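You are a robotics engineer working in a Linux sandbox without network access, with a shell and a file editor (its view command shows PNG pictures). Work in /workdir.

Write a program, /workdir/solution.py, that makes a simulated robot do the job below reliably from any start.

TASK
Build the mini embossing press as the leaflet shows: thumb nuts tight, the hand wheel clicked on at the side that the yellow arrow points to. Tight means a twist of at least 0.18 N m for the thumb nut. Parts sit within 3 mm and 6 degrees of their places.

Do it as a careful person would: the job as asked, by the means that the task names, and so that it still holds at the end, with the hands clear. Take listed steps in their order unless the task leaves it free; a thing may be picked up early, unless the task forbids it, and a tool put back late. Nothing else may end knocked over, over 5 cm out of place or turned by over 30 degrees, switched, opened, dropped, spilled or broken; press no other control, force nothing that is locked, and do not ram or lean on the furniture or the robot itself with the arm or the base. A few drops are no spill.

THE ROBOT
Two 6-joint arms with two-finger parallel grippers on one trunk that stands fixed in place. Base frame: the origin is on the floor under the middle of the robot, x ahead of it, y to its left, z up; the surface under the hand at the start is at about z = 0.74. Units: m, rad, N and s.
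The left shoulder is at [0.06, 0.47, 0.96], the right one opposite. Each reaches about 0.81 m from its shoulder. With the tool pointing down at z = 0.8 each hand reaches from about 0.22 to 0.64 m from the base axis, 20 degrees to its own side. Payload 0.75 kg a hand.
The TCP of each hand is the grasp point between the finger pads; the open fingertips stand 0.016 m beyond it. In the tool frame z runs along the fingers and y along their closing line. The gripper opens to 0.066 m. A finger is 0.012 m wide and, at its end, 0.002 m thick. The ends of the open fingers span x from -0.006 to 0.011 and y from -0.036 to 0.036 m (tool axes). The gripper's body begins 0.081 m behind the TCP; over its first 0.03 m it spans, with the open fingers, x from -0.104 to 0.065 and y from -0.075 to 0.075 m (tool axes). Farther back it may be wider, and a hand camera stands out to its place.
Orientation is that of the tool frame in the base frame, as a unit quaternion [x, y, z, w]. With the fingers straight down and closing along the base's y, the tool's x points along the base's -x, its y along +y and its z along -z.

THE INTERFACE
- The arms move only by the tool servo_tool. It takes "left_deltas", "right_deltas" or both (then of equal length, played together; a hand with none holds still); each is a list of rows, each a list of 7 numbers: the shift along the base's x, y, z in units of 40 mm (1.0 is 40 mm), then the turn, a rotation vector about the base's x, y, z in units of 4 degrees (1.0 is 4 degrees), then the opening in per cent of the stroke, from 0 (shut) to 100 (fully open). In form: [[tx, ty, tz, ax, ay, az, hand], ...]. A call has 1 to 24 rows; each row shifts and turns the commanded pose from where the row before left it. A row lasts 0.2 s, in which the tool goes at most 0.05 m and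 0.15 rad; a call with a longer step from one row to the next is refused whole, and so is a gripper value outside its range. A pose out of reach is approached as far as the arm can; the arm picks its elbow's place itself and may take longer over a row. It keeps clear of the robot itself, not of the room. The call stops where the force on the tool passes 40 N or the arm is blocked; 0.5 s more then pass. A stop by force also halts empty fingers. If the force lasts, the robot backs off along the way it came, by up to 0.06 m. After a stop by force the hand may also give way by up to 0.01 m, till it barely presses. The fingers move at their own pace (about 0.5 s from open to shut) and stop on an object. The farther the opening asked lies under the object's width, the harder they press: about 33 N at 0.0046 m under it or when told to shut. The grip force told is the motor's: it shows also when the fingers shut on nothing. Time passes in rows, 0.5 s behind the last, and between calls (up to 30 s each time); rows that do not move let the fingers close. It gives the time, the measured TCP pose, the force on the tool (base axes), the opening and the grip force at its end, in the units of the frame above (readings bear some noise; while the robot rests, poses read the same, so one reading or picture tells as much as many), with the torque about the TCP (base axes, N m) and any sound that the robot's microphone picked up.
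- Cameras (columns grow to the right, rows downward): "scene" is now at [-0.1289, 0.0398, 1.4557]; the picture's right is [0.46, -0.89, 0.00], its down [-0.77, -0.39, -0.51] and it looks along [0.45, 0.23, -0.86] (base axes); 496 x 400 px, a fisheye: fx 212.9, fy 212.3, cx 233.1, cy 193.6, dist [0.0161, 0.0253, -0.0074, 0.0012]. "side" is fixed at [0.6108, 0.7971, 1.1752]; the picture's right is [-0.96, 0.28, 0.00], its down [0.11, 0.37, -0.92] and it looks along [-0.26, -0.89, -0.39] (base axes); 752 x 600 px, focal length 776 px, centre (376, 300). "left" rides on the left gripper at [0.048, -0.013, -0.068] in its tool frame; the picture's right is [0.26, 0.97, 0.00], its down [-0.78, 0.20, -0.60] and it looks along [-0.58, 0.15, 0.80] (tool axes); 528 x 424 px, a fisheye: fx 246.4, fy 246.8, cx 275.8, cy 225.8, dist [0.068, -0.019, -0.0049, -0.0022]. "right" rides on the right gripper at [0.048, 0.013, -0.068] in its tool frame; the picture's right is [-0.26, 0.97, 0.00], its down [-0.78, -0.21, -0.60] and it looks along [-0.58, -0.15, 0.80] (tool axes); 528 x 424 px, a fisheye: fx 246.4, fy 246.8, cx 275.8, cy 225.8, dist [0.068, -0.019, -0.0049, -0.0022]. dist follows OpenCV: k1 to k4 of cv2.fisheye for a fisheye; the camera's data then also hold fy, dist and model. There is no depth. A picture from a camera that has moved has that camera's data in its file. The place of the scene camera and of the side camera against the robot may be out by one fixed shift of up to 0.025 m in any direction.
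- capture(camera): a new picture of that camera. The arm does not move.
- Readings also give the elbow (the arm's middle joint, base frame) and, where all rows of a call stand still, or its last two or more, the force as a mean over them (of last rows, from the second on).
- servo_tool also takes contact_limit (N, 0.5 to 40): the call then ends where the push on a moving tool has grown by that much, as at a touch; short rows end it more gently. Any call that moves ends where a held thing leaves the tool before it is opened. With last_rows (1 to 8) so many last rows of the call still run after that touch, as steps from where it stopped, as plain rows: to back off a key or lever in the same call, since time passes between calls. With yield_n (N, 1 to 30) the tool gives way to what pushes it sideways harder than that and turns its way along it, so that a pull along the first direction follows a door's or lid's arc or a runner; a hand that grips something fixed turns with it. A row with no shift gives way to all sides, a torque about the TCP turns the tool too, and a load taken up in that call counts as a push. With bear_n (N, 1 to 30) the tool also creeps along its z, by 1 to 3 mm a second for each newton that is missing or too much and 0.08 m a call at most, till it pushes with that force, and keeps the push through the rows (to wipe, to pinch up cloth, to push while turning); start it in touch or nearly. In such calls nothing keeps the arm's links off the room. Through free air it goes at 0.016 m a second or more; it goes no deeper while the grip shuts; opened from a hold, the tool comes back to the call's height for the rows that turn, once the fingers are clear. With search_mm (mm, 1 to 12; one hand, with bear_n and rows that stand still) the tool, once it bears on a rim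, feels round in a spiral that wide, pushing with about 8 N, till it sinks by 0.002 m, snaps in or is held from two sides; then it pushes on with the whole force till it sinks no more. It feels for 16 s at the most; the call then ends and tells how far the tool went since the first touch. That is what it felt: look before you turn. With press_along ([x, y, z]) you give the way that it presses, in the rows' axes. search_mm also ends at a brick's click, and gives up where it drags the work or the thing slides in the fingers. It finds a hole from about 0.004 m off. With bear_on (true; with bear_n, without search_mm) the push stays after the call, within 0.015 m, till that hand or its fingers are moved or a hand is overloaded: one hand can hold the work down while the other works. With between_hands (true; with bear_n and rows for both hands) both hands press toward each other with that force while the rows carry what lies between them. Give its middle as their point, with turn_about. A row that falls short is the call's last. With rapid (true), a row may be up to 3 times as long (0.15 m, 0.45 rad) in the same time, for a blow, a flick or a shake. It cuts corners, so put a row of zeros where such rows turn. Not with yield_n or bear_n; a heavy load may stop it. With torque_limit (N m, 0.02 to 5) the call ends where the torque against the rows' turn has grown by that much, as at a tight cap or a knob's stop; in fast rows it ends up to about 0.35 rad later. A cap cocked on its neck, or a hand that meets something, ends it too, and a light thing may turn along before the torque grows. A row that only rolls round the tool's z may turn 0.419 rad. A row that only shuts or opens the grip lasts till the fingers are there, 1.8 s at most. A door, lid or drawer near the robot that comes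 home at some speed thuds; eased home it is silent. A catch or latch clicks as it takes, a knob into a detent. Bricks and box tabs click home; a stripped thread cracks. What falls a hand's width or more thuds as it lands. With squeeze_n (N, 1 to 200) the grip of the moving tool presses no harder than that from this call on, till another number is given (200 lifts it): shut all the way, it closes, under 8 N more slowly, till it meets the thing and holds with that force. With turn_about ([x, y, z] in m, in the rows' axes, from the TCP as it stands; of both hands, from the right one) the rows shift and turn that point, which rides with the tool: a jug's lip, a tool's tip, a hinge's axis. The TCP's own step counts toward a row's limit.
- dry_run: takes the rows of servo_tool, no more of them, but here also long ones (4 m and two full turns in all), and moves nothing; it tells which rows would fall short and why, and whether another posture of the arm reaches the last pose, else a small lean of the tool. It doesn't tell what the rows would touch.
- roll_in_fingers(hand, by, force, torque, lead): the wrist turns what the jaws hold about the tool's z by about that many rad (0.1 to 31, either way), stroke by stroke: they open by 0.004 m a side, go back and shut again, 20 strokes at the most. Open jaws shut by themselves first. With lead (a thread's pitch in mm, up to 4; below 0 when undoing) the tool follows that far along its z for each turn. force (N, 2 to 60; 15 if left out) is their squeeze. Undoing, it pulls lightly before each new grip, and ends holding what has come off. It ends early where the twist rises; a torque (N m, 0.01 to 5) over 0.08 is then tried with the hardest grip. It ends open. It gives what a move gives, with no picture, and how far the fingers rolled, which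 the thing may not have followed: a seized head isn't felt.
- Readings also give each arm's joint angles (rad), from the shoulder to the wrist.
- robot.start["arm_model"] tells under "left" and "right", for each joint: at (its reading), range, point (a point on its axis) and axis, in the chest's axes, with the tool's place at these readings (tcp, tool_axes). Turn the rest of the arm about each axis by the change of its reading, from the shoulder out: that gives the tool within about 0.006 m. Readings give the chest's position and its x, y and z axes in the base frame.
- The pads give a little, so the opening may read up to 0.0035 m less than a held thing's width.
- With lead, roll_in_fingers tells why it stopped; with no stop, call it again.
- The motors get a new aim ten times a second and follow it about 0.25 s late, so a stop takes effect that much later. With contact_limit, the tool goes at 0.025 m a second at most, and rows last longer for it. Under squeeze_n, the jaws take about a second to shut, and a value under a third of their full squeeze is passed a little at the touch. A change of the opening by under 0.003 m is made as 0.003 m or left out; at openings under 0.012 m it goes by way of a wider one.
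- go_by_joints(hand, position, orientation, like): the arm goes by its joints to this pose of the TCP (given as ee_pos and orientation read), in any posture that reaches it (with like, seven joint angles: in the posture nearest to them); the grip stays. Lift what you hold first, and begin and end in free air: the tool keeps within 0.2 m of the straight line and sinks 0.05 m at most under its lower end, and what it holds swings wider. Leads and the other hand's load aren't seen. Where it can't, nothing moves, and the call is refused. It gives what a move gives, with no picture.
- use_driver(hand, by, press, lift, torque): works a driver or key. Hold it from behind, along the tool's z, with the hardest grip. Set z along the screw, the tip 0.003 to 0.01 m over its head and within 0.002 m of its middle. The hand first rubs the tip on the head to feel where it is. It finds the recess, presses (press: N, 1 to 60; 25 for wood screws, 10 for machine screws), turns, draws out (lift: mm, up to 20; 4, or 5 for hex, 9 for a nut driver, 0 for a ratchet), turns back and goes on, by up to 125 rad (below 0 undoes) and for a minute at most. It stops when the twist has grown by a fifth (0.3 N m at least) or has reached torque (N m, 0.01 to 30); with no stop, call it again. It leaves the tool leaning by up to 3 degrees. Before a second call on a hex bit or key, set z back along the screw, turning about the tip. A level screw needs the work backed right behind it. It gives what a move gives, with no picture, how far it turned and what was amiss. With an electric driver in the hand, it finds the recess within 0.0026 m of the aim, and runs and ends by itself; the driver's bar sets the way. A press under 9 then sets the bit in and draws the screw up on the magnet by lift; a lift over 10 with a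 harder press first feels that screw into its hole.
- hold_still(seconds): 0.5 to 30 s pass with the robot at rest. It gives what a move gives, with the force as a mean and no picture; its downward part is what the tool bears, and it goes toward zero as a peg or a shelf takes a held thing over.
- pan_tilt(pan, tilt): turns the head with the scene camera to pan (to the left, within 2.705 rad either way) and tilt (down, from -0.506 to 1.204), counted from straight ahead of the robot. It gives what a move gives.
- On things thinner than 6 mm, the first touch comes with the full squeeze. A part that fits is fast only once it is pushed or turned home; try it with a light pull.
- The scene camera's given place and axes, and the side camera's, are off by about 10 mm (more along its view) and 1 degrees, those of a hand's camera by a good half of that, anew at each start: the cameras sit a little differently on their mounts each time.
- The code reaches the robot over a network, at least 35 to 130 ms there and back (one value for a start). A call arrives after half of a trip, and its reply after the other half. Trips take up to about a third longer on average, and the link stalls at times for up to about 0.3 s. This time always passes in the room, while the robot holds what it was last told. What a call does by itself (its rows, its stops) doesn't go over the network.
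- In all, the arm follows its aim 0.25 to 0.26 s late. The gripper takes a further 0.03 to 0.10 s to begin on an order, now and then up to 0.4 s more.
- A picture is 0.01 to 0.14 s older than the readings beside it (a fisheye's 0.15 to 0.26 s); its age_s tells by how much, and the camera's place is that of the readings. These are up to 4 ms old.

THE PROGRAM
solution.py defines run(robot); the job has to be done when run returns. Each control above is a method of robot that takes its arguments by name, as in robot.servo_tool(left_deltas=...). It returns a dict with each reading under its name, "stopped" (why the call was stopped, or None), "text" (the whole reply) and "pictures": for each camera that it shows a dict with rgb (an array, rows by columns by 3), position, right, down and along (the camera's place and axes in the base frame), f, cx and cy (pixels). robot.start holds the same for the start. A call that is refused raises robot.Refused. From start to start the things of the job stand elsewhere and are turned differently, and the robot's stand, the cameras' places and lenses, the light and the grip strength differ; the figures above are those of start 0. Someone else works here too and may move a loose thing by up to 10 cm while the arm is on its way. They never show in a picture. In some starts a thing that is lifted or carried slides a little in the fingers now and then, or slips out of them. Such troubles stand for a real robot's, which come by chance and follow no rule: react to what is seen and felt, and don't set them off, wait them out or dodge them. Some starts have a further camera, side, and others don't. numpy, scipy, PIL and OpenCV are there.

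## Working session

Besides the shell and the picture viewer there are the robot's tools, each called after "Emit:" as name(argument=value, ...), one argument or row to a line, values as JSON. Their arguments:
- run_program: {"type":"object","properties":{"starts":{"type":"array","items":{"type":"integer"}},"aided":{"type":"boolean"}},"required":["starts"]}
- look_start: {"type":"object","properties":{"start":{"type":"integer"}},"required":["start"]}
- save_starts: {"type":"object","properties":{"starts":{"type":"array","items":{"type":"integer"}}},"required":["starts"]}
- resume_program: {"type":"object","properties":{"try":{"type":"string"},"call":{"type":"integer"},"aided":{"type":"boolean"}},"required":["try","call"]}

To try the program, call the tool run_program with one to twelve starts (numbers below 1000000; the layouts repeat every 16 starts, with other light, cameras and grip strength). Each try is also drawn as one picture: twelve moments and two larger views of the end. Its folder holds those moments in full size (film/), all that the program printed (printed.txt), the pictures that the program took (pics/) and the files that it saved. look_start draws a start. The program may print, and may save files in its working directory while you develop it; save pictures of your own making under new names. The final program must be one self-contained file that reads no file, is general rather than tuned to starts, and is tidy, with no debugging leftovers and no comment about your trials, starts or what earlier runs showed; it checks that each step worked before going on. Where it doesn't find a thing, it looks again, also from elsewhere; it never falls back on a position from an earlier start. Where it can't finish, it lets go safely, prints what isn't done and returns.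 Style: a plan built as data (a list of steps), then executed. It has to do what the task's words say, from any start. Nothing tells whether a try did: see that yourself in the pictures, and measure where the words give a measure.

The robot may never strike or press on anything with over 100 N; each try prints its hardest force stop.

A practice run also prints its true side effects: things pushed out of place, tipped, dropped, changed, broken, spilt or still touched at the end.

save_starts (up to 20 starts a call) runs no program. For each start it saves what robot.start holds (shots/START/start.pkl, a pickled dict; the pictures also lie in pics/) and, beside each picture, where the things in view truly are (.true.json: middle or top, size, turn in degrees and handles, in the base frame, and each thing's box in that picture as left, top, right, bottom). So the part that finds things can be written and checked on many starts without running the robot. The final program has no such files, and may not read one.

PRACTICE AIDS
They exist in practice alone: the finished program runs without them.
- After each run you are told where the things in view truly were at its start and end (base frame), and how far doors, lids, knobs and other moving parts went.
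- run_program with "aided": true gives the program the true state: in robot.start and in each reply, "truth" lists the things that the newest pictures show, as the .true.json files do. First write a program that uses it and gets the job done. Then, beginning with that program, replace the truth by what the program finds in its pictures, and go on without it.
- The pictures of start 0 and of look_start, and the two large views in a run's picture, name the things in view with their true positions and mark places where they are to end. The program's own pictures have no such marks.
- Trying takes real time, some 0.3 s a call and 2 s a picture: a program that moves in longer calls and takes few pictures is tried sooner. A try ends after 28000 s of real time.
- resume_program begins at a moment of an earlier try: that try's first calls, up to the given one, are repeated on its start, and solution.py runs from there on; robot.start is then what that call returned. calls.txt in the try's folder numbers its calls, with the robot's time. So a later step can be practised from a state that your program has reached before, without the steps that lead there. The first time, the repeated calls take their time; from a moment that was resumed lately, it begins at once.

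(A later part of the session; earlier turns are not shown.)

```bash
cd /workdir; for s in 36 39; do echo == $s; awk '/^MARK 19 /,/^MARK 20 /' runs/021_start$s/notes.txt | grep -v -E "trim|locate|swoop" | cut -c1-150; done; for x in 39:199 40:135 45:509; do s=${x%:*}; n=${x#*:}; echo == $x; grep -B4 -A3 -E "^TROUBLE.* $n " runs/021_start$s/notes.txt | grep -v -E "trim|STOPPED" | cut -c1-100; done
```

```text
== 36
MARK 19 1077 2066.0 cpu 127 19:13
STEP wheel (0, -63, 56.4) ['right6'] 0.18 2066 1077
  gap 51.3 53.4
  observer 0.87
  measure 1 0.76 [0.76 0.82] [0.02 0.   0.  ] [-0.01 -0.   -0.06] [ 1.23  0.07 -0.07]
  measure 1 0.76 [0.76 0.78] [-0.02 -0.   -0.08] [-0.06  0.    0.04] [ 0.27  0.04 -0.  ]
   dip [-1.15 -4.67  2.18] [ 1.1   0.27 -0.32]
  measure 1 0.57 [0.78 0.57] [ 0.07  0.07 -0.03] [-0.17  0.   -0.04] [-0.52  1.26  0.34]
  entered 0 [-1.04 -5.4   2.39] [ 0.45  0.27 -0.87]
  brace [0.9  0.44 1.58 0.06 0.74 0.9 ]
  pushed 0.0 [ 0.69 -0.65  0.16] [-0.55  0.16  0.05] [-10.8, -11.0, 0.8] [-0.3, -1.1, 15.5] [374.3   57.51 884.31]
  pushed 1.5 [ 0.9  -0.47  0.24] [-0.47  0.41 -0.11] [0.8, -4.0, -1.2] [-3.8, 7.6, 17.3] [374.45  57.47 884.34]
  pushed 3.0 [ 0.95 -0.3   0.2 ] [ 0.18  0.58 -0.33] [5.7, -3.0, 0.2] [-2.7, 9.0, 16.8] [374.52  57.45 884.32]
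  pushed 4.5 [ 0.9  -0.1   0.64] [ 0.51  0.92 -0.72] [-8.1, -18.8, -4.7] [-0.7, 6.8, 20.4] [374.54  57.47 884.24]
   SOUND 1107 snap
  pushed 6.0 [0.09 0.71 1.29] [ 1.    1.41 -1.11] [-4.2, -18.6, -4.0] [1.0, 7.0, 21.8] [374.65  57.34 884.17]
  pulled [ 0.69 -3.   -0.33]
  measure 1 0.77 [0.77 0.84] [-0.19 -2.68  0.51] [-0.89  0.   -0.16] [-0.02 -1.19 -0.45]
  seated [-0.1  -2.2   0.16] [-0.17 -0.08 -0.02]
MARK 20 1114 2124.2 cpu 130 19:16
== 39
MARK 19 1574 2762.7 cpu 144 19:57
STEP wheel (0, -63, 56.4) ['right6'] 0.18 2763 1574
  gap 51.4 53.4
  observer 0.53
  measure 1 0.76 [0.77 0.76] [0.09 0.06 0.11] [ 0.03 -0.    0.01] [0.97 0.43 0.57]
  measure 1 0.76 [0.79 0.76] [-0.01 -0.01 -0.05] [-0.1  -0.   -0.02] [ 0.16  0.21 -0.27]
   dip [-1.29 -3.88  1.37] [ 0.98  0.09 -0.83]
  measure 1 0.75 [0.75 0.77] [-0.08 -0.09 -0.13] [-0.21  0.    0.1 ] [-0.22 -0.26 -1.04]
  entered 0 [-1.38 -3.73  1.98] [ 0.9  -0.05 -0.73]
  brace [0.95 0.4  1.66 0.   0.7  0.93]
  pushed 0.0 [ 0.91 -0.63  0.51] [-0.02 -0.01 -0.22] [-8.6, -8.4, 2.8] [3.0, -2.4, 22.9] [354.99  65.78 885.  ]
  pushed 1.5 [ 0.82 -0.19  1.32] [0.15 0.12 0.04] [2.6, -1.8, -3.1] [-4.2, 7.3, 18.2] [355.05  65.96 884.99]
  pushed 3.0 [ 0.84 -0.14  1.38] [ 0.39  0.38 -0.2 ] [1.2, -5.9, -2.5] [-3.8, 9.8, 21.2] [355.11  65.94 884.89]
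  pushed 4.5 [0.97 0.12 1.68] [ 0.7   0.76 -1.  ] [-0.2, -11.9, -4.2] [-1.2, 7.9, 25.5] [355.21  65.94 884.88]
   SOUND 1607 snap
  pushed 6.0 [0.66 0.98 1.98] [ 1.03  1.06 -0.9 ] [-4.2, -18.6, -3.3] [-4.8, 14.9, 20.8] [355.18  66.02 884.86]
  pulled [-0.05 -2.57 -0.27]
  measure 1 0.71 [0.71 0.88] [-0.09 -1.74  1.6 ] [-0.04 -0.    0.45] [0.05 0.27 0.81]
  seated [-0.42 -2.01  0.79] [-0.04 -0.02  0.23]
MARK 20 1614 2828.7 cpu 147 20:00
== 39:199
  advance 78.1 [-0.83  0.01 79.09] [-0.23 -0.19  0.15]
  advance 65.1 [-0.64  0.23 65.22] [-0.12 -0.2   0.26]
  advance 51.2 [ 0.19 -0.74 52.25] [-0.11 -0.31  0.14]
TROUBLE stopped in row 5 (left hand): the held thing left the tool; the commanded pose is now the me
  lacking {'frame': 1}
  lacking {} 14
MARK 4 231 529.4 cpu 65 18:15
== 40:135
   swoop 1.28 [ 0.71  1.17 92.58] [ 0.31 -0.23 -0.11]
   swoop 1.21 [  1.32   0.   100.71] [-0.17  0.01  0.33]
   swoop 0.42 [ 0.46  0.04 98.56] [-0.08  0.14  0.  ]
TROUBLE stopped in row 6 (left hand): the held thing left the tool; the commanded pose is now the me
  lacking {'frame': 1}
  lacking {} 14
MARK 4 165 383.7 cpu 53 18:11
== 45:509
  gap 29.4 29.8
TROUBLE stopped in row 6 (right hand): the held thing left the tool; the commanded pose is now the m
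  lacking {}
  lacking {} 14
STEP bridge (0, 0, 78) ['right6'] 0.66 1092 539
```

```bash
cd /workdir; ls; wc -l src/*.py; cat build.sh; cat harness.py; cat x4.py
```

```text
__pycache__
build.sh
bundle.py
cal
cal0.py
cal10.pkl
colours.npy
crop.py
dev.py
dry.py
ed.py
grid0.py
harness.py
kin0.py
lag.pkl
lg.py
lib0.py
mont.py
o1.txt
o2.txt
o3.txt
old_b_shapes.py
old_c_vision.py
old_d_arm.py
pics
plot.py
pv.py
runs
shots
solution.py
src
start0
t1.py
t10.py
t11.py
t12.py
t13.py
t14.py
t15.py
t16.py
t17.py
t18.py
t19.py
t2.py
t20.py
t21.py
t22.py
t23.py
t24.py
t25.py
t26.py
t27.py
t28.py
t29.py
t3.py
t30.py
t31.py
t32.py
t33.py
t34.py
t35.py
t36.py
t37.py
t38.py
t39.py
t4.py
t40.py
t41.py
t42.py
t43.py
t44.py
t45.py
t46.py
t47.py
t48.py
t49.py
t5.py
t50.py
t51.py
t52.py
t53.py
t54.py
t55.py
t56.py
t57.py
t58.py
t6.py
t7.py
t8.py
t9.py
trims.pkl
v
vis0.py
x1.py
x2.py
x3.py
x4.py
x5.py
x6.py
x7.py
   246 src/a_geometry.py
   180 src/b_shapes.py
   280 src/c_vision.py
   129 src/d_arm.py
   184 src/e_hand.py
   121 src/f_search.py
   209 src/g_cell.py
   193 src/h_survey.py
   212 src/i_grips.py
   130 src/j_handle.py
   205 src/k_fit.py
   221 src/l_press.py
    76 src/m_plan.py
  2386 total
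#!/bin/bash
# usage: build.sh extra.py
cd /workdir; cat src/*.py harness.py $1 > solution.py; python -m py_compile solution.py && wc -l solution.py
import pickle, time, traceback, os, io
BEGUN=time.time(); LIMIT=135
class Late(BaseException): pass
class Tap:
    """development only: records calls"""
    def __init__(self,robot,n0=0): self.r=robot; self.start=robot.start; self.Refused=robot.Refused; self.log=[None]*n0; self.t=robot.start.get('t',0)
    def __getattr__(self,n):
        def f(**k):
            if time.time()-BEGUN>LIMIT*60: raise Late()
            r=getattr(self.r,n)(**k); self.log.append((n,k,r)); self.t=r.get('t',self.t)
            if r.get('heard'): note('   SOUND',len(self.log),r['heard'])
            if r.get('stopped'): note('   STOPPED',len(self.log),r['stopped'])
            return r
        return f
    def save(self): pickle.dump((self.start,self.log),open('log.pkl','wb'))
NOTES=open('notes.txt','w') if __name__!='dev' else None
def note(*a):
    print(*a,file=NOTES,flush=True)
np.set_printoptions(precision=2,suppress=True,linewidth=200)
def state(cell):
    T=cell.things
    return dict(hands=[{k:v for k,v in vars(h).items() if k not in ('load','hop')} for h in cell.hands],loads=[T.index(h.load) if h.load else None for h in cell.hands],
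        things=[(b.kind,b.T,T.index(b.carrier) if b.carrier else None) for b in T],
        extra={k:v for k,v in vars(cell).items() if k in ('low','high')})
def restore(cell,S):
    cell.things=[Body(k,T) for k,T,c in S['things']]
    for b,(k,T,c) in zip(cell.things,S['things']):
        if c is not None: b.ride(cell.things[c])
    for h,d,l in zip(cell.hands,S['hands'],S['loads']): vars(h).update(d); h.load=None if l is None else cell.things[l]
    vars(cell).update(S['extra']); cell.base=cell.known('base')[0]
    for l in cell.lookouts.values(): l.update(cell.base.T[0,3]+0.1)
STATES=[]
def mark(cell,label):
    STATES.append((label,len(cell.robot.log),cell.robot.t,state(cell))); note('MARK',label,len(cell.robot.log),round(cell.robot.t,1),'cpu',round(time.process_time()),time.strftime('%H:%M'))
class Rob:
    t=0; log=[]
def offline(run,label='end',cls=None):
    st,log=pickle.load(open(f'/workdir/runs/{run}/log.pkl','rb')); S=[x for x in pickle.load(open(f'/workdir/runs/{run}/states.pkl','rb')) if x[0]==label][-1]
    r=Rob(); r.start=st
    c=(cls or Builder)(r); restore(c,S[3]); c.log=log; c.n=S[1]; return c
def resumed(robot,run,label,cls=None):
    c=offline(run,label,cls); tap=Tap(robot,c.n); tap.start=c.robot.start; c.robot=tap; del c.log; return c
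def finish(cell):
    mark(cell,'end'); pickle.dump(STATES,open('states.pkl','wb')); cell.robot.save()
def which(robot):
    import glob
    if robot.start.get('t',0)<1: return None
    best=(9e9,)
    for f in sorted(glob.glob('/workdir/runs/*/states.pkl'))[::-1]:
        try: S=pickle.load(open(f,'rb'))
        except Exception: continue
        for label,n,t,s in S:
            if label=='end' or label>=100 or abs(t-robot.start['t'])>5: continue
            d=sum(np.linalg.norm(h['told'][:3,3]-robot.start[h['name']+'_ee_pos']) for h in s['hands'])
            if d<best[0]-1e-6: best=(d,f.split('/')[-2],label)
    note('RESUME',best); return best[1:]
def run(robot):
    RESUME=which(robot)
    cell=resumed(robot,*RESUME) if RESUME else Builder(Tap(robot)); n=0
    try:
        for n,step in enumerate(PLAN):
            if RESUME and n<RESUME[1]: continue
            if n: mark(cell,n)
            cell.perform(step)
        print('all done')
    except (Exception,Late) as e: print(n,repr(e)[:70]); note(traceback.format_exc())
    finish(cell)
```

```bash
cd /workdir; cat src/a_geometry.py src/b_shapes.py src/c_vision.py
```

```text
import collections
import contextlib
import functools
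import itertools

import cv2
import numpy as np
from scipy.spatial import cKDTree
from scipy.spatial.transform import Rotation

MM = 0.001
DEG = np.pi / 180
X, Y, Z = np.eye(3)
HANDS = ("left", "right")
BOARD_TOP = 0.749
TABLE_TOP = 0.740


# ---------------------------------------------------------------- rigid motions

def unit(v):
    v = np.asarray(v, float)
    return v / (np.linalg.norm(v, axis=-1, keepdims=True) + 1e-12)


def cross(a, b):
    return a[..., [1, 2, 0]] * b[..., [2, 0, 1]] - a[..., [2, 0, 1]] * b[..., [1, 2, 0]]


def dot(a, b):
    return (a * b).sum(-1)


def rot(v):
    """Rotation matrix of a rotation vector."""
    return cv2.Rodrigues(np.array(v, float))[0]


def rotvec(R):
    return Rotation.from_matrix(R).as_rotvec()


def pose(p=(0, 0, 0), R=None):
    T = np.eye(4)
    T[:3, 3] = p
    if R is not None:
        T[:3, :3] = R
    return T


def inv(T):
    return pose(-T[:3, 3] @ T[:3, :3], T[:3, :3].T)


def apply(T, points):
    return points @ T[:3, :3].T + T[:3, 3]


def shifted(T, shift):
    return pose(T[:3, 3] + shift, T[:3, :3])


def backed(T, distance):
    return shifted(T, -T[:3, 2] * distance)


def nudged(T, step):
    """T shifted by step[:3] and turned about its own origin by step[3:], in world axes."""
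    return pose(T[:3, 3] + step[:3], rot(step[3:]) @ T[:3, :3])


def between(A, B):
    """The step that nudges A into B."""
    return np.r_[B[:3, 3] - A[:3, 3], rotvec(B[:3, :3] @ A[:3, :3].T)]


def apart(A, B):
    """Distance and angle between two poses."""
    step = between(A, B)
    return np.linalg.norm(step[:3]), np.linalg.norm(step[3:])


def angle(a, b):
    return np.arccos(np.clip(dot(unit(a), unit(b)), -1, 1))


def turn_to(a, b):
    """The smallest rotation that takes direction a to direction b."""
    axis = cross(unit(a), unit(b))
    if np.linalg.norm(axis) < 1e-9:
        axis = cross(unit(a), np.eye(3)[np.argmin(np.abs(a))])
    return rot(unit(axis) * angle(a, b))


def sigmas(shift, turn):
    """Information matrix of a pose known to `shift` metres and `turn` radians."""
    return np.diag(1 / np.r_[np.ones(3) * shift, np.ones(3) * turn] ** 2)


# ---------------------------------------------------------------- shapes

OUTER, ROUND, MARK, BLIND = range(4)
PLANES = 14


class Shape:
    """A rigid body, described in millimetres: sampled edges to look for in pictures,
    and convex solids that hide and bump into other things. It looks the same when turned about its axle.

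    An edge sample has a point on the axis of its fillet, a tangent, the normals of
    the two faces that meet there, the fillet's radius and the colour it belongs to."""

    def __init__(self, colour, spacing=2.5, axle=0 * Z):
        self.colour, self.spacing, self.axle = colour, spacing, axle
        self.samples, self.solids = [], []

    def line(self, a, b, n1, n2, radius=0.0, kind=OUTER, colour=None):
        a, b, n1, n2 = (np.array(v, float) for v in (a, b, n1, n2))
        length = np.linalg.norm(b - a)
        count = max(1, int(length / self.spacing + 0.377))
        inset = (n1 + n2) * radius / (1 + dot(n1, n2)) if kind == OUTER else 0
        for t in (np.arange(count) + 0.5) / count:
            self.samples.append([*(a + (b - a) * t - inset), *unit(b - a), *n1, *n2, radius,
                                 length / count, kind, COLOURS.index(colour or self.colour)])

    def solid(self, normals, offsets, centre, reach):
        pad = PLANES - len(offsets)
        self.solids.append((np.pad(np.array(normals, float), ((0, pad), (0, 0)), "edge"),
                            np.pad(np.array(offsets, float), (0, pad), "edge"), centre, reach))

    def block(self, low, high):
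        low, high = np.array(low, float), np.array(high, float)
        self.solid(np.r_[np.eye(3), -np.eye(3)], np.r_[high, -low], (low + high) / 2,
                   np.linalg.norm(high - low) / 2)

    def prism(self, corners, axis, low, high, radius=0.0, kind=OUTER):
        """Edges of an extruded outline, given anticlockwise about the axis."""
        up, u, v = np.roll(np.eye(3), -axis, 0)
        points = [a * u + b * v for a, b in corners]
        ahead = points[1:] + points[:1]
        faces = [unit(cross(b - a, up)) for a, b in zip(points, ahead)]
        for a, b, face, before in zip(points, ahead, faces, faces[-1:] + faces[:-1]):
            trim = unit(b - a) * min(radius, np.linalg.norm(b - a) / 4)
            self.line(a + trim + up * low, b - trim + up * low, face, -up, radius, kind)
            self.line(a + trim + up * high, b - trim + up * high, face, up, radius, kind)
            if dot(face, before) < 0.5:
                convex = dot(cross(before, face), up) > 0
                self.line(a + up * (low + radius), a + up * (high - radius), before, face,
                          radius * convex, kind)

    def box(self, low, high, radius=0.0, kind=OUTER):
        (x0, y0, z0), (x1, y1, z1) = low, high
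        self.prism([(x0, y0), (x1, y0), (x1, y1), (x0, y1)], 2, z0, z1, radius, kind)
        self.block(low, high)

    def taper(self, low, high):
        """The solid between two level rectangles, each given as (z, x0, x1, y0, y1)."""
        a, b = (np.array([(x0, y0, z), (x1, y0, z), (x1, y1, z), (x0, y1, z)], float)
                for z, x0, x1, y0, y1 in (low, high))
        faces = unit(cross(np.roll(a, -1, 0) - a, b - a))
        for k in range(4):
            self.line(a[k], b[k], faces[k - 1], faces[k], kind=BLIND)
            self.line(b[k - 1], b[k], faces[k - 1], Z, kind=BLIND)
        centre = (a.mean(0) + b.mean(0)) / 2
        self.solid([*faces, Z, -Z], [*dot(faces, a), high[0], -low[0]], centre,
                   np.linalg.norm(np.r_[a, b] - centre, axis=1).max())

    def circle(self, centre, up, size, radius=0.0, kind=OUTER, colour=None):
        """The rim of a round face that looks along `up`, or a ring marked on that face."""
        centre, up = np.array(centre, float), np.array(up, float)
        u = unit(cross(up, np.eye(3)[np.argmin(np.abs(up))]))
        v = cross(up, u)
        count = max(12, int(2 * np.pi * size / self.spacing + 0.377))
        for a in np.arange(count) * 2 * np.pi / count:
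            out = u * np.cos(a) + v * np.sin(a)
            half = cross(up, out) * np.pi * size / count
            point = centre + out * size
            self.line(point - half, point + half, up if kind == MARK else out, up, radius, kind, colour)

    def rod(self, a, b, size, radius=0.0, ends=(True, True), colour=None):
        a, b = np.array(a, float), np.array(b, float)
        up = unit(b - a)
        for side in (X, -X):
            self.line(a + up * radius, b - up * radius, side, side, size, ROUND, colour)
        for centre, face, wanted in zip((a, b), (-up, up), ends):
            if wanted:
                self.circle(centre, face, size, radius, OUTER, colour)
        u = unit(cross(up, np.eye(3)[np.argmin(np.abs(up))]))
        sides = [rot(up * k * np.pi / 6) @ u for k in range(12)]
        self.solid(sides + [up, -up], [dot(n, a) + size * 0.97 for n in sides] + [dot(up, b), -dot(up, a)],
                   (a + b) / 2, np.hypot(size, np.linalg.norm(b - a) / 2))

    def done(self):
        s = np.array(self.samples)
        self.point, self.tangent, self.n1, self.n2 = s[:, :3] * MM, s[:, 3:6], s[:, 6:9], s[:, 9:12]
        self.radius, self.length = s[:, 12] * MM, s[:, 13] * MM
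        self.kind, self.paint = s[:, 14].astype(int), s[:, 15].astype(int)
        normals, offsets, centres, reaches = (np.array(v) for v in zip(*self.solids))
        self.convex = Solids(normals, offsets * MM, centres * MM, reaches * MM)
        hard = (self.kind != MARK) & (self.radius < 6 * MM)
        self.hull, self.girth = self.point[hard], self.radius[hard]
        self.middle = (self.hull.min(0) + self.hull.max(0)) / 2
        self.reach = (np.linalg.norm(self.hull - self.middle, axis=1) + self.girth).max()
        return self


class Solids:
    """A set of convex solids, each a list of planes with a sphere round it."""

    def __init__(self, normals, offsets, centres, reaches):
        self.normals, self.offsets, self.centres, self.reaches = normals, offsets, centres, reaches

    def moved(self, T, grow=0.0):
        normals = self.normals @ T[:3, :3].T
        return Solids(normals, self.offsets + normals @ T[:3, 3] + grow,
                      apply(T, self.centres), self.reaches + 2 * grow)

    @staticmethod
    def joined(sets):
        return Solids(*(np.concatenate([getattr(s, field) for s in sets])
                        for field in ("normals", "offsets", "centres", "reaches")))

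    def hit(self, eye, points):
        """For the ray from eye to each point, the share of its length at which it first meets a solid."""
        rays, to = points - eye, self.centres - eye
        along = unit(rays) @ to.T
        i, j = np.nonzero((dot(to, to) - along ** 2 < self.reaches ** 2) & (along > -self.reaches))
        slope = np.einsum("pkd,pd->pk", self.normals[j], rays[i])
        slope[np.abs(slope) < 1e-12] = 1e-12
        t = (self.offsets - self.normals @ eye)[j] / slope
        enter = np.where(slope < 0, t, 0).max(1, initial=0)
        leave = np.where(slope > 0, t, np.inf).min(1, initial=np.inf)
        first = np.full(len(points), np.inf)
        np.minimum.at(first, i, np.where(enter < leave, enter, np.inf))
        return first

    def contain(self, points):
        return (np.einsum("skd,...d->...sk", self.normals, points) <= self.offsets).all(-1).any(-1)

    def distance(self, points, girth, limit):
        """The least distance from the points (balls of that girth) to the solids, at most limit."""
        girth = np.broadcast_to(girth, len(points))
        gap2 = dot(points, points)[:, None] - 2 * points @ self.centres.T + dot(self.centres, self.centres)
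        i, j = np.nonzero(gap2 < (self.reaches + limit + girth[:, None]) ** 2)
        outside = np.einsum("pkd,pd->pk", self.normals[j], points[i]) - self.offsets[j]
        return (outside.max(1, initial=-1) - girth[i]).min(initial=limit)
# ---------------------------------------------------------------- the parts, in millimetres

# Each colour as logarithms of red / green, blue / green and brightness, against the grey board:
# their means, their spreads and their correlations.
PALETTE = {
    "teal": ((-0.70, 0.01, -0.40), (0.096, 0.022, 0.26), (-0.21, -0.18, 0.12)),
    "cream": ((0.01, -0.09, 0.17), (0.066, 0.032, 0.22), (-0.75, -0.65, 0.54)),
    "brass": ((0.26, -0.90, -0.66), (0.090, 0.220, 0.31), (-0.70, -0.74, 0.52)),
    "pink": ((0.69, 0.26, -0.35), (0.110, 0.058, 0.36), (0.55, -0.45, 0.10)),
    "black": ((0.04, 0.00, -1.05), (0.038, 0.025, 0.33), (0.10, -0.14, -0.10)),
    "steel": ((0.04, 0.00, -0.18), (0.169, 0.024, 0.33), (0.19, -0.39, -0.03)),
    "yellow": ((0.05, -0.84, 0.01), (0.059, 0.143, 0.20), (-0.77, -0.34, 0.37)),
    "wood": ((0.18, -0.31, -0.10), (0.054, 0.041, 0.24), (-0.66, -0.61, 0.49)),
    "board": ((0.00, 0.00, 0.07), (0.021, 0.012, 0.17), (0.20, -0.28, -0.14)),
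    "wall": ((0.86, 0.11, -0.64), (0.063, 0.032, 0.24), (-0.20, -0.55, 0.24)),
}
COLOURS = list(PALETTE)
SIDES = (-1, 1)
STUDS = [(i * 27, j * 48) for j in SIDES for i in SIDES]
STUD_TOP = 95.3
PLATE = np.array([86, 68]) * MM


def rounded(x, y, r):
    """Outline of a rectangle with round corners."""
    return [(sx * (x - r) + r * np.cos(a), sy * (y - r) + r * np.sin(a))
            for k, (sx, sy) in enumerate(((1, 1), (-1, 1), (-1, -1), (1, -1)))
            for a in (k + np.linspace(0, 1, 5)) * np.pi / 2]


def board_shape():
    """Origin on top, in the middle."""
    s = Shape("board", 8)
    s.box((-160, -330, -9), (160, 330, 0))
    return s.done()


def furniture_shape():
    """The table and the beam that carries the arms, in the robot's frame."""
    s = Shape("wood", 5000)
    s.box((150, -1000, 700), (1200, 1000, TABLE_TOP / MM))
    s.box((-200, -700, 700), (150, 700, 900))
    return s.done()


def cradles_shape():
    """The wooden rails on the board, in the board's frame."""
    s = Shape("wood", 4)
    for side in SIDES:
        for x, y, dx, dy, height in ((85, -160 + side * 26, 35, 4, 17), (-101 + side * 17, 195, 3, 30, 7),
                                     (-101 + side * 17, -185, 3, 30, 7), (-25 + side * 25, -273, 3, 14, 9)):
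            s.box((x - dx, y - dy, 0), (x + dx, y + dy, height))
    return s.done()


def leaflet_shape():
    s = Shape("cream", 10)
    s.box((0, -210, 0), (1, 210, 297))
    return s.done()


def base_shape():
    """Origin on top of the plate. The arrow points along -y."""
    s = Shape("teal", 4)
    s.prism(rounded(86, 68, 10), 2, -15.5, 0, 1.5)
    s.block((-85, -67, -15.5), (85, 67, 0))
    for x, y in STUDS:
        s.rod((x, y, 0), (x, y, STUD_TOP - 1), 3, 0, (True, False), "steel")
        s.circle((x, y, STUD_TOP), Z, 3, 1.2, colour="steel")
    for x in (-65, -33, 33, 65):
        s.rod((x, 0, 0), (x, 0, 16), 4, 1.2, colour="steel")
    arrow = [(5.1, -33.8), (5.1, -47.8), (12.6, -47.8), (0, -63.1), (-12.6, -47.8), (-5.1, -47.8), (-5.1, -33.8)]
    for a, b in zip(arrow, arrow[1:] + arrow[:1]):
        s.line((a[0] - 63, a[1], 0), (b[0] - 63, b[1], 0), Z, Z, 0, MARK, "yellow")
    return s.done()


def frame_shape():
    s = Shape("teal", 3)
    x, y, z, slot, floor = 36.9, 9.1, 78, 6.44, 14
    s.prism([(0, -x), (z, -x), (z, -slot), (floor, -slot), (floor, slot), (z, slot), (z, x), (0, x)], 1, -y, y, 1)
    s.block((-x, -y, 0), (-slot, y, z))
    s.block((slot, -y, 0), (x, y, z))
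    s.block((-slot, -y, 0), (slot, y, floor))
    for side in SIDES:
        s.circle((side * 27, 0, z), Z, 3.65, kind=MARK)
        s.circle((side * 27, 0, 0), -Z, 3.65, kind=MARK)
    return s.done()


def block_shape():
    s = Shape("brass", 1.8)
    s.box((-5.85, -9.55, -12.25), (5.85, 9.55, 12.25), 0.6)
    s.box((-10.3, 9.55, -8.2), (10.3, 11.96, 8.2), 0.6)
    s.box((-10.3, -11.96, -8.2), (10.3, -9.55, 8.2), 0.6)
    return s.done()


def bed_shape():
    s = Shape("cream", 3)
    s.box((-29, -26, 0), (29, 26, 35.7), 2)
    for side in SIDES:
        s.circle((side * 16, 0, 35.7), Z, 4.5, kind=MARK)
        s.circle((side * 16, 0, 0), -Z, 4.5, kind=MARK)
    return s.done()


def roller_shape(colour, shafts, spigot=None):
    s = Shape(colour, axle=Y)
    s.rod(-Y * 33.7, Y * 33.7, 16, 0.7)
    for side, end in zip((-Y, Y), shafts):
        s.rod(side * 33.7, side * 38, 8.5, 0.3, (False, True), "steel")
        s.rod(side * 38, side * end, 5.92, 0.4, (False, True), "steel")
    if spigot:
        s.rod(-Y * shafts[0], -Y * spigot, 4.35, 0.5, (False, True))
    return s.done()


def bridge_shape():
    s = Shape("cream", 3)
    s.prism(rounded(37.2, 58.3, 5.4), 2, 0, 10, 1.2)
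    s.block((-37.2, -58.3, 0), (37.2, 58.3, 10))
    s.box((-6.6, -14.9, 7), (6.6, 14.9, 24.7), 2)
    for side in SIDES:
        s.box((-5.65, side * 48 - 7.7, -19), (5.65, side * 48 + 7.7, 2), 0.7)
    for x, y in STUDS:
        s.circle((x, y, 10), Z, 3.6, kind=MARK)
        s.circle((x, y, 0), -Z, 3.6, kind=MARK)
    return s.done()


def nut_shape():
    s = Shape("pink", 2, axle=Z)
    s.rod(-Z * 3.2, Z * 7.5, 12.5)
    s.rod(-Z * 7.5, -Z * 3.2, 7, 0.3, (True, False))
    for side in (Z, -Z):
        s.circle(side * 7.5, side, 2.95, kind=MARK)
    return s.done()


def wheel_shape():
    """Origin at the mouth of the bore, which opens towards +y."""
    s = Shape("pink", axle=Y)
    s.rod(-Y * 28, -Y * 8.1, 26.7, 0.5)
    s.rod(-Y * 8.1, 0 * Y, 11, 0.5, (False, True))
    s.circle(0 * Y, Y, 4.76, kind=MARK)
    return s.done()


def finger_shape():
    """The finger on the tool's +y side, with the gripper shut."""
    s = Shape("black", 4)
    cuts = ((16, -1, 9.5, 0, 2), (0, -6.5, 12, 1.7, 9), (-20, -14, 16, 3.7, 17), (-38, -21, 22, 5.1, 25.5),
            (-52, -26, 30, 6.1, 27), (-74, -22, 22, 7.5, 27))
    for end, root in zip(cuts, cuts[1:]):
        s.taper(root, end)
    return s.done()


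def palm_shape():
    """The left gripper behind its fingers; the right one is its mirror image."""
    s = Shape("black", 12)
    for low, high in (((-19, -76, -98), (19, 76, -74)), ((-38, -22, -132), (14, 22, -86)),
                      ((-114, -23, -135), (-38, 23, -95)), ((19, -29, -92), (62, -3, -72)),
                      ((-42, -42, -230), (42, 42, -132))):
        s.box(low, high)
    return s.done()


def forearm_shape():
    """Origin at the wrist, x away from the elbow."""
    s = Shape("black", 25)
    s.box((-330, -38, -38), (35, 38, 38))
    return s.done()


SHAPES = dict(furniture=furniture_shape(), board=board_shape(), cradles=cradles_shape(), leaflet=leaflet_shape(), base=base_shape(),
              frame=frame_shape(), block=block_shape(), bed=bed_shape(), rubber=roller_shape("black", (56, 56)),
              steel=roller_shape("steel", (63.6, 56), 76.2), bridge=bridge_shape(), nut=nut_shape(),
              wheel=wheel_shape(), finger=finger_shape(), palm=palm_shape(), forearm=forearm_shape())
# ---------------------------------------------------------------- pictures

USUAL_GREY = np.array([175.0, 158, 155])
GRAZING = 0.12


def tones(rgb, grey):
    logs = np.log((rgb / grey * 170 + 8) / 178)
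    return np.stack([logs[..., 0] - logs[..., 1], logs[..., 2] - logs[..., 1], logs.mean(-1)], -1)


def told_camera(picture):
    axes = np.array([picture["right"], picture["down"], picture["along"]]).T
    return pose(picture["position"], Rotation.from_matrix(axes).as_matrix())


class View:
    """One picture with the camera's lens, and its pose T as far as it is known."""

    size = 6

    def __init__(self, picture, arm=None):
        self.image = picture["rgb"].astype(np.float32)
        self.smooth = cv2.GaussianBlur(self.image, (0, 0), 0.8)
        self.focal = np.array([picture["f"], picture.get("fy", picture["f"])])
        self.centre = np.array([picture["cx"], picture["cy"]])
        self.dist = picture.get("dist") if picture.get("model") == "fisheye" else None
        lit = cv2.morphologyEx((self.smooth.max(2) > 9).astype(np.uint8), cv2.MORPH_OPEN, np.ones((5, 5)))
        disc = cv2.fillConvexPoly(np.zeros_like(lit), cv2.convexHull(cv2.findNonZero(lit)), 1)
        self.valid = cv2.erode(disc, np.ones((9, 9)), borderValue=0) > 0
        self.T, self.arm, self.hiders = told_camera(picture), arm, []
        self.info = sigmas(0.2 * MM, 0.05 * DEG)
        if arm:
            self.q = arm.joints(self.T @ inv(arm.mount))
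            self.T = arm.camera(self.q)
        self.sort_colours(arm.grey if arm else USUAL_GREY)

    def sort_colours(self, grey):
        """Work out how likely each pixel is to show each colour of the palette."""
        seen, odds = tones(self.smooth, grey.astype(np.float32)), []
        for mean, spread, (a, b, c) in PALETTE.values():
            root = np.linalg.cholesky(np.array([[1, a, b], [a, 1, c], [b, c, 1]]) * np.outer(spread, spread))
            off = cv2.transform(seen, np.linalg.solve(root, np.c_[np.eye(3), np.negative(mean)]))
            odds.append((1 + dot(off, off) / 8) ** -5.5 / np.float32(np.linalg.det(root)))
        self.odds = np.stack([(255 * p).astype(np.uint8) for p in odds / sum(odds)], -1)

    def tie(self):
        """How far the view is from where its arm's readings put it."""
        return between(self.arm.camera(self.q), self.T), [(self, np.eye(6)), (self.arm, -self.arm.sway(self.q))]

    def move(self, step):
        self.T = nudged(self.T, step)

    def bent(self, theta):
        if self.dist is None:
            return np.tan(theta)
        k, t2 = self.dist, theta * theta
        return theta * (1 + t2 * (k[0] + t2 * (k[1] + t2 * (k[2] + t2 * k[3]))))

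    def pixels(self, local):
        off = np.hypot(local[..., 0], local[..., 1]) + 1e-12
        theta = np.arctan2(off, local[..., 2])
        bent = np.where(theta < 1.35, self.bent(np.minimum(theta, 1.35)), 10)
        return local[..., :2] * (bent / off)[..., None] * self.focal + self.centre

    def project(self, points):
        return self.pixels((points - self.T[:3, 3]) @ self.T[:3, :3])

    def rays(self, pixels):
        """Unit rays through the pixels, in the camera's axes."""
        flat = (pixels - self.centre) / self.focal
        off = np.linalg.norm(flat, axis=-1) + 1e-12
        table = np.linspace(0, 1.35, 600)
        theta = np.interp(off, self.bent(table), table)
        return np.concatenate([flat * (np.sin(theta) / off)[..., None], np.cos(theta)[..., None]], -1)

    def cell(self, pixels):
        """Row and column of the nearest pixel in the picture."""
        u = np.clip(pixels, 0, np.array(self.valid.shape[::-1]) - 1).round().astype(int)
        return u[..., 1], u[..., 0]

    def sees(self, points, others=()):
        """Which of the points are in the picture, with nothing in front of them."""
        seen = self.valid[self.cell(self.project(points))]
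        hiders = self.hiders + [other.solids(0.3 * MM) for other in others]
        if hiders:
            seen[seen] = Solids.joined(hiders).hit(self.T[:3, 3], points[seen]) > 1
        return seen

    def sample(self, pixels):
        u = pixels.astype(np.float32)
        return cv2.remap(self.image, u[..., 0], u[..., 1], cv2.INTER_LINEAR, borderMode=cv2.BORDER_REPLICATE)

    def chance(self, pixels, paint):
        """How likely the pixels are to show those colours."""
        return self.odds[(*self.cell(pixels), paint)] / 255


class Body:
    """A shape at a pose T. In a fit it is tied to `prior` as strongly as `info` says, and takes its riders along."""

    size = 6

    def __init__(self, kind, T, info=None):
        self.kind, self.shape, self.T, self.prior, self.info = kind, SHAPES[kind], T, T, info
        self.carrier, self.riders = None, []

    def loosen(self, shift, turn):
        self.prior, self.info = self.T, sigmas(shift, turn)
        return self

    def tie(self):
        return between(self.prior, self.T), [(self, np.eye(6))]

    def put(self, T):
        for rider in self.riders:
            rider.T = T @ inv(self.T) @ rider.T
        self.T = T

    def move(self, step):
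        axle = self.T[:3, :3] @ self.shape.axle
        self.put(nudged(self.T, step - np.r_[0 * Z, axle * (axle @ step[3:])]))

    def ride(self, carrier):
        if self.carrier:
            self.carrier.riders.remove(self)
        self.carrier = carrier
        if carrier:
            carrier.riders.append(self)

    def solids(self, grow=0.0):
        return self.shape.convex.moved(self.T, grow)

    def hull(self):
        return apply(self.T, self.shape.hull)

    def middle(self):
        return apply(self.T, self.shape.middle)


def outline(view, body):
    """The edge samples of a body that face the camera: their numbers, their places
    in the body's frame, their outward directions and whether they lie on its silhouette."""
    s = body.shape
    sight = s.point - apply(inv(body.T), view.T[:3, 3])
    look = unit(sight)
    face1, face2 = -dot(s.n1, look), -dot(s.n2, look)
    side = cross(s.tangent, look)
    slant = np.linalg.norm(side, axis=1)
    side /= slant[:, None] + 1e-9
    rod = s.kind == ROUND
    ridge = unit(s.n1 + s.n2)
    side *= np.where(rod, s.n1[:, 0], np.sign(dot(side, ridge)))[:, None]
    sine = np.clip(s.radius / (np.linalg.norm(sight, axis=1) * slant + 1e-9), 0, 0.9)[:, None]
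    side = side * np.sqrt(1 - sine ** 2) - unit(look - s.tangent * dot(look, s.tangent)[:, None]) * sine
    flatter, fuller = np.minimum(face1, face2), np.maximum(face1, face2)
    rim = ((flatter <= GRAZING) & (fuller > 2 * GRAZING)) | rod
    crease = flatter > np.where(s.kind == MARK, 0.25, GRAZING)
    k = np.nonzero((rim | crease) & (slant > 0.25) & (s.kind != BLIND))[0]
    out = np.where(rim[:, None], side, ridge)[k]
    return k, s.point[k] + out * s.radius[k, None], out, rim[k]


class Edges:
    """The edges of one body as seen in one view."""

    def __init__(self, view, body, others=()):
        self.view, self.body = view, body
        k, place, out, rim = outline(view, body)
        world, eye = apply(body.T, place), view.T[:3, 3]
        lifted = world + out @ body.T[:3, :3].T * 0.5 * MM
        keep = body.solids(-0.25 * MM).hit(eye, lifted) > 1
        facing = keep.sum()
        keep &= view.sees(lifted + unit(eye - lifted) * 1.5 * MM, [other for other in others if other is not body])
        self.hidden = facing - keep.sum()
        self.k, self.place, self.out, self.rim = k[keep], place[keep], out[keep], rim[keep]
        self.weight = self.strength = self.share = self.offset = np.zeros(len(self.k))

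    def search(self, reach):
        """Look across each predicted edge for the nearest good edge in the picture."""
        view, s, k = self.view, self.body.shape, self.k
        if not len(k):
            return
        R = self.body.T[:3, :3]
        world = apply(self.body.T, self.place)
        self.pixels = pixels = view.project(world)
        run = view.project(world + s.tangent[k] @ R.T * s.length[k, None]) - pixels
        along = unit(run)
        across = along[:, ::-1] * [1, -1]
        across *= np.where(dot(across, view.project(world + self.out @ R.T * MM) - pixels) < 0, -1, 1)[:, None]
        pitch = 0.5 if reach <= 6 else 1.0
        lead = int(1 / pitch)
        steps = np.arange(-reach - 1 - pitch, reach + 1 + 1.5 * pitch, pitch)
        line = pixels[:, None] + across[:, None] * steps[:, None]
        profile = sum(view.sample(line + along[:, None] * t) for t in (-1.2, 0, 1.2)) / 3
        rise = profile[:, 2 * lead:] - profile[:, :-2 * lead]
        level = profile[:, lead:-lead].mean(2) + 30
        slope = np.sqrt(dot(rise, rise) / 3 + dot(rise, rise) - rise.sum(2) ** 2 / 3)
        left, peak, right = slope[:, :-2], slope[:, 1:-1], slope[:, 2:]
        steps, line = steps[lead + 1:-lead - 1], line[:, lead + 1:-lead - 1]
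        contrast = (peak / level[:, 1:-1]) ** 2
        paint = s.paint[k, None]
        inner, outer = (view.chance(line + across[:, None] * t, paint) for t in (-2, 2))
        fits = np.where(self.rim[:, None], (0.1 + 0.9 * inner) * (1 - 0.4 * outer),
                        0.6 * (0.1 + 0.9 * np.maximum(inner, outer)))
        fits = np.where(paint == COLOURS.index("steel"), 0.7, fits)
        good = contrast / (contrast + 0.06 ** 2) * contrast ** 0.15 * fits * ((peak >= left) & (peak > right))
        best = (good / (1 + (steps / (0.6 * reach)) ** 2)).argmax(1)
        at = np.arange(len(k)), best
        bend = np.minimum(left[at] - 2 * peak[at] + right[at], -1e-6)
        self.offset = steps[best] + pitch * np.clip(0.5 * (left[at] - right[at]) / bend, -0.5, 0.5)
        found = pixels + across * self.offset[:, None]
        self.found = found
        self.plane = unit(cross(view.rays(found), view.rays(found + along / 2)))
        sharp = self.rim | (s.kind[k] == MARK)
        self.share = np.minimum(np.linalg.norm(run, axis=1) / 4, 1) \
            * np.where(sharp, 1, np.where(s.radius[k] > 0.8 * MM, 0.05, 0.25))
        self.strength = np.minimum(good[at] / 0.3, 1)
        self.weight = self.share * self.strength

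    def errors(self):
        """Distances in pixels from the edges found, and how they change as the points move."""
        world = apply(self.body.T, self.place)
        sight = world - self.view.T[:3, 3]
        slope = self.plane @ self.view.T[:3, :3].T * (self.view.focal[0] / np.linalg.norm(sight, axis=1))[:, None]
        return dot(slope, sight), slope, world

    def support(self):
        """How much of the expected outline is there, how much was expected, and how much is hidden."""
        if not len(self.k):
            return 0.0, 0.0, 0.0
        return ((self.weight / (1 + (self.errors()[0] / 1.2) ** 4)).sum(), self.share.sum(),
                self.hidden * self.share.mean())


def settle(sightings, free, scale):
    """One robust Gauss-Newton step of the free views, bodies and arms."""
    ends = np.cumsum([thing.size for thing in free])
    slot = {thing: slice(end - thing.size, end) for thing, end in zip(free, ends)}
    H, g = np.zeros((ends[-1],) * 2), np.zeros(ends[-1])

    def add(error, weighted, parts):
        parts = [(slot[thing], J) for thing, J in parts if thing in slot]
        for own, J in parts:
            left = weighted(J.T)
            g[own] += left @ error
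            for other, K in parts:
                H[own, other] += left @ K

    for thing in free:
        error, parts = thing.tie()
        add(error, lambda Jt: Jt @ thing.info, parts)
    for seen in sightings:
        if len(seen.k):
            error, slope, world = seen.errors()
            weight = seen.weight / (1 + (error / scale) ** 2) ** 2 / max(0.6, scale / 2) ** 2
            add(error, lambda Jt: Jt * weight,
                [(thing, sign * np.hstack([slope, cross(world - thing.T[:3, 3], slope)]))
                 for thing, sign in ((seen.body, 1), (seen.body.carrier, 1), (seen.view, -1)) if thing in slot])
    step = -np.linalg.solve(H, g)
    for thing in free:
        thing.move(step[slot[thing]])


def fit(views, bodies, free, reaches, others=()):
    """Move the free views, bodies and arms until the bodies' edges match the pictures."""
    for reach in reaches:
        sightings = [Edges(view, body, others) for view in views for body in bodies]
        for seen in sightings:
            seen.search(reach)
        for scale in (0.7, 0.4, 0.3):
            settle(sightings, free, max(reach * scale, 0.9))
    return sightings


def match(sightings, body=None):
    """The share of the expected edges that are there, counted cautiously when few are in view."""
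    found, expected, hidden = sum((np.array(seen.support()) for seen in sightings if body in (None, seen.body)),
                                  np.zeros(3))
    return found / max(expected + 3, 0.25 * hidden)
```

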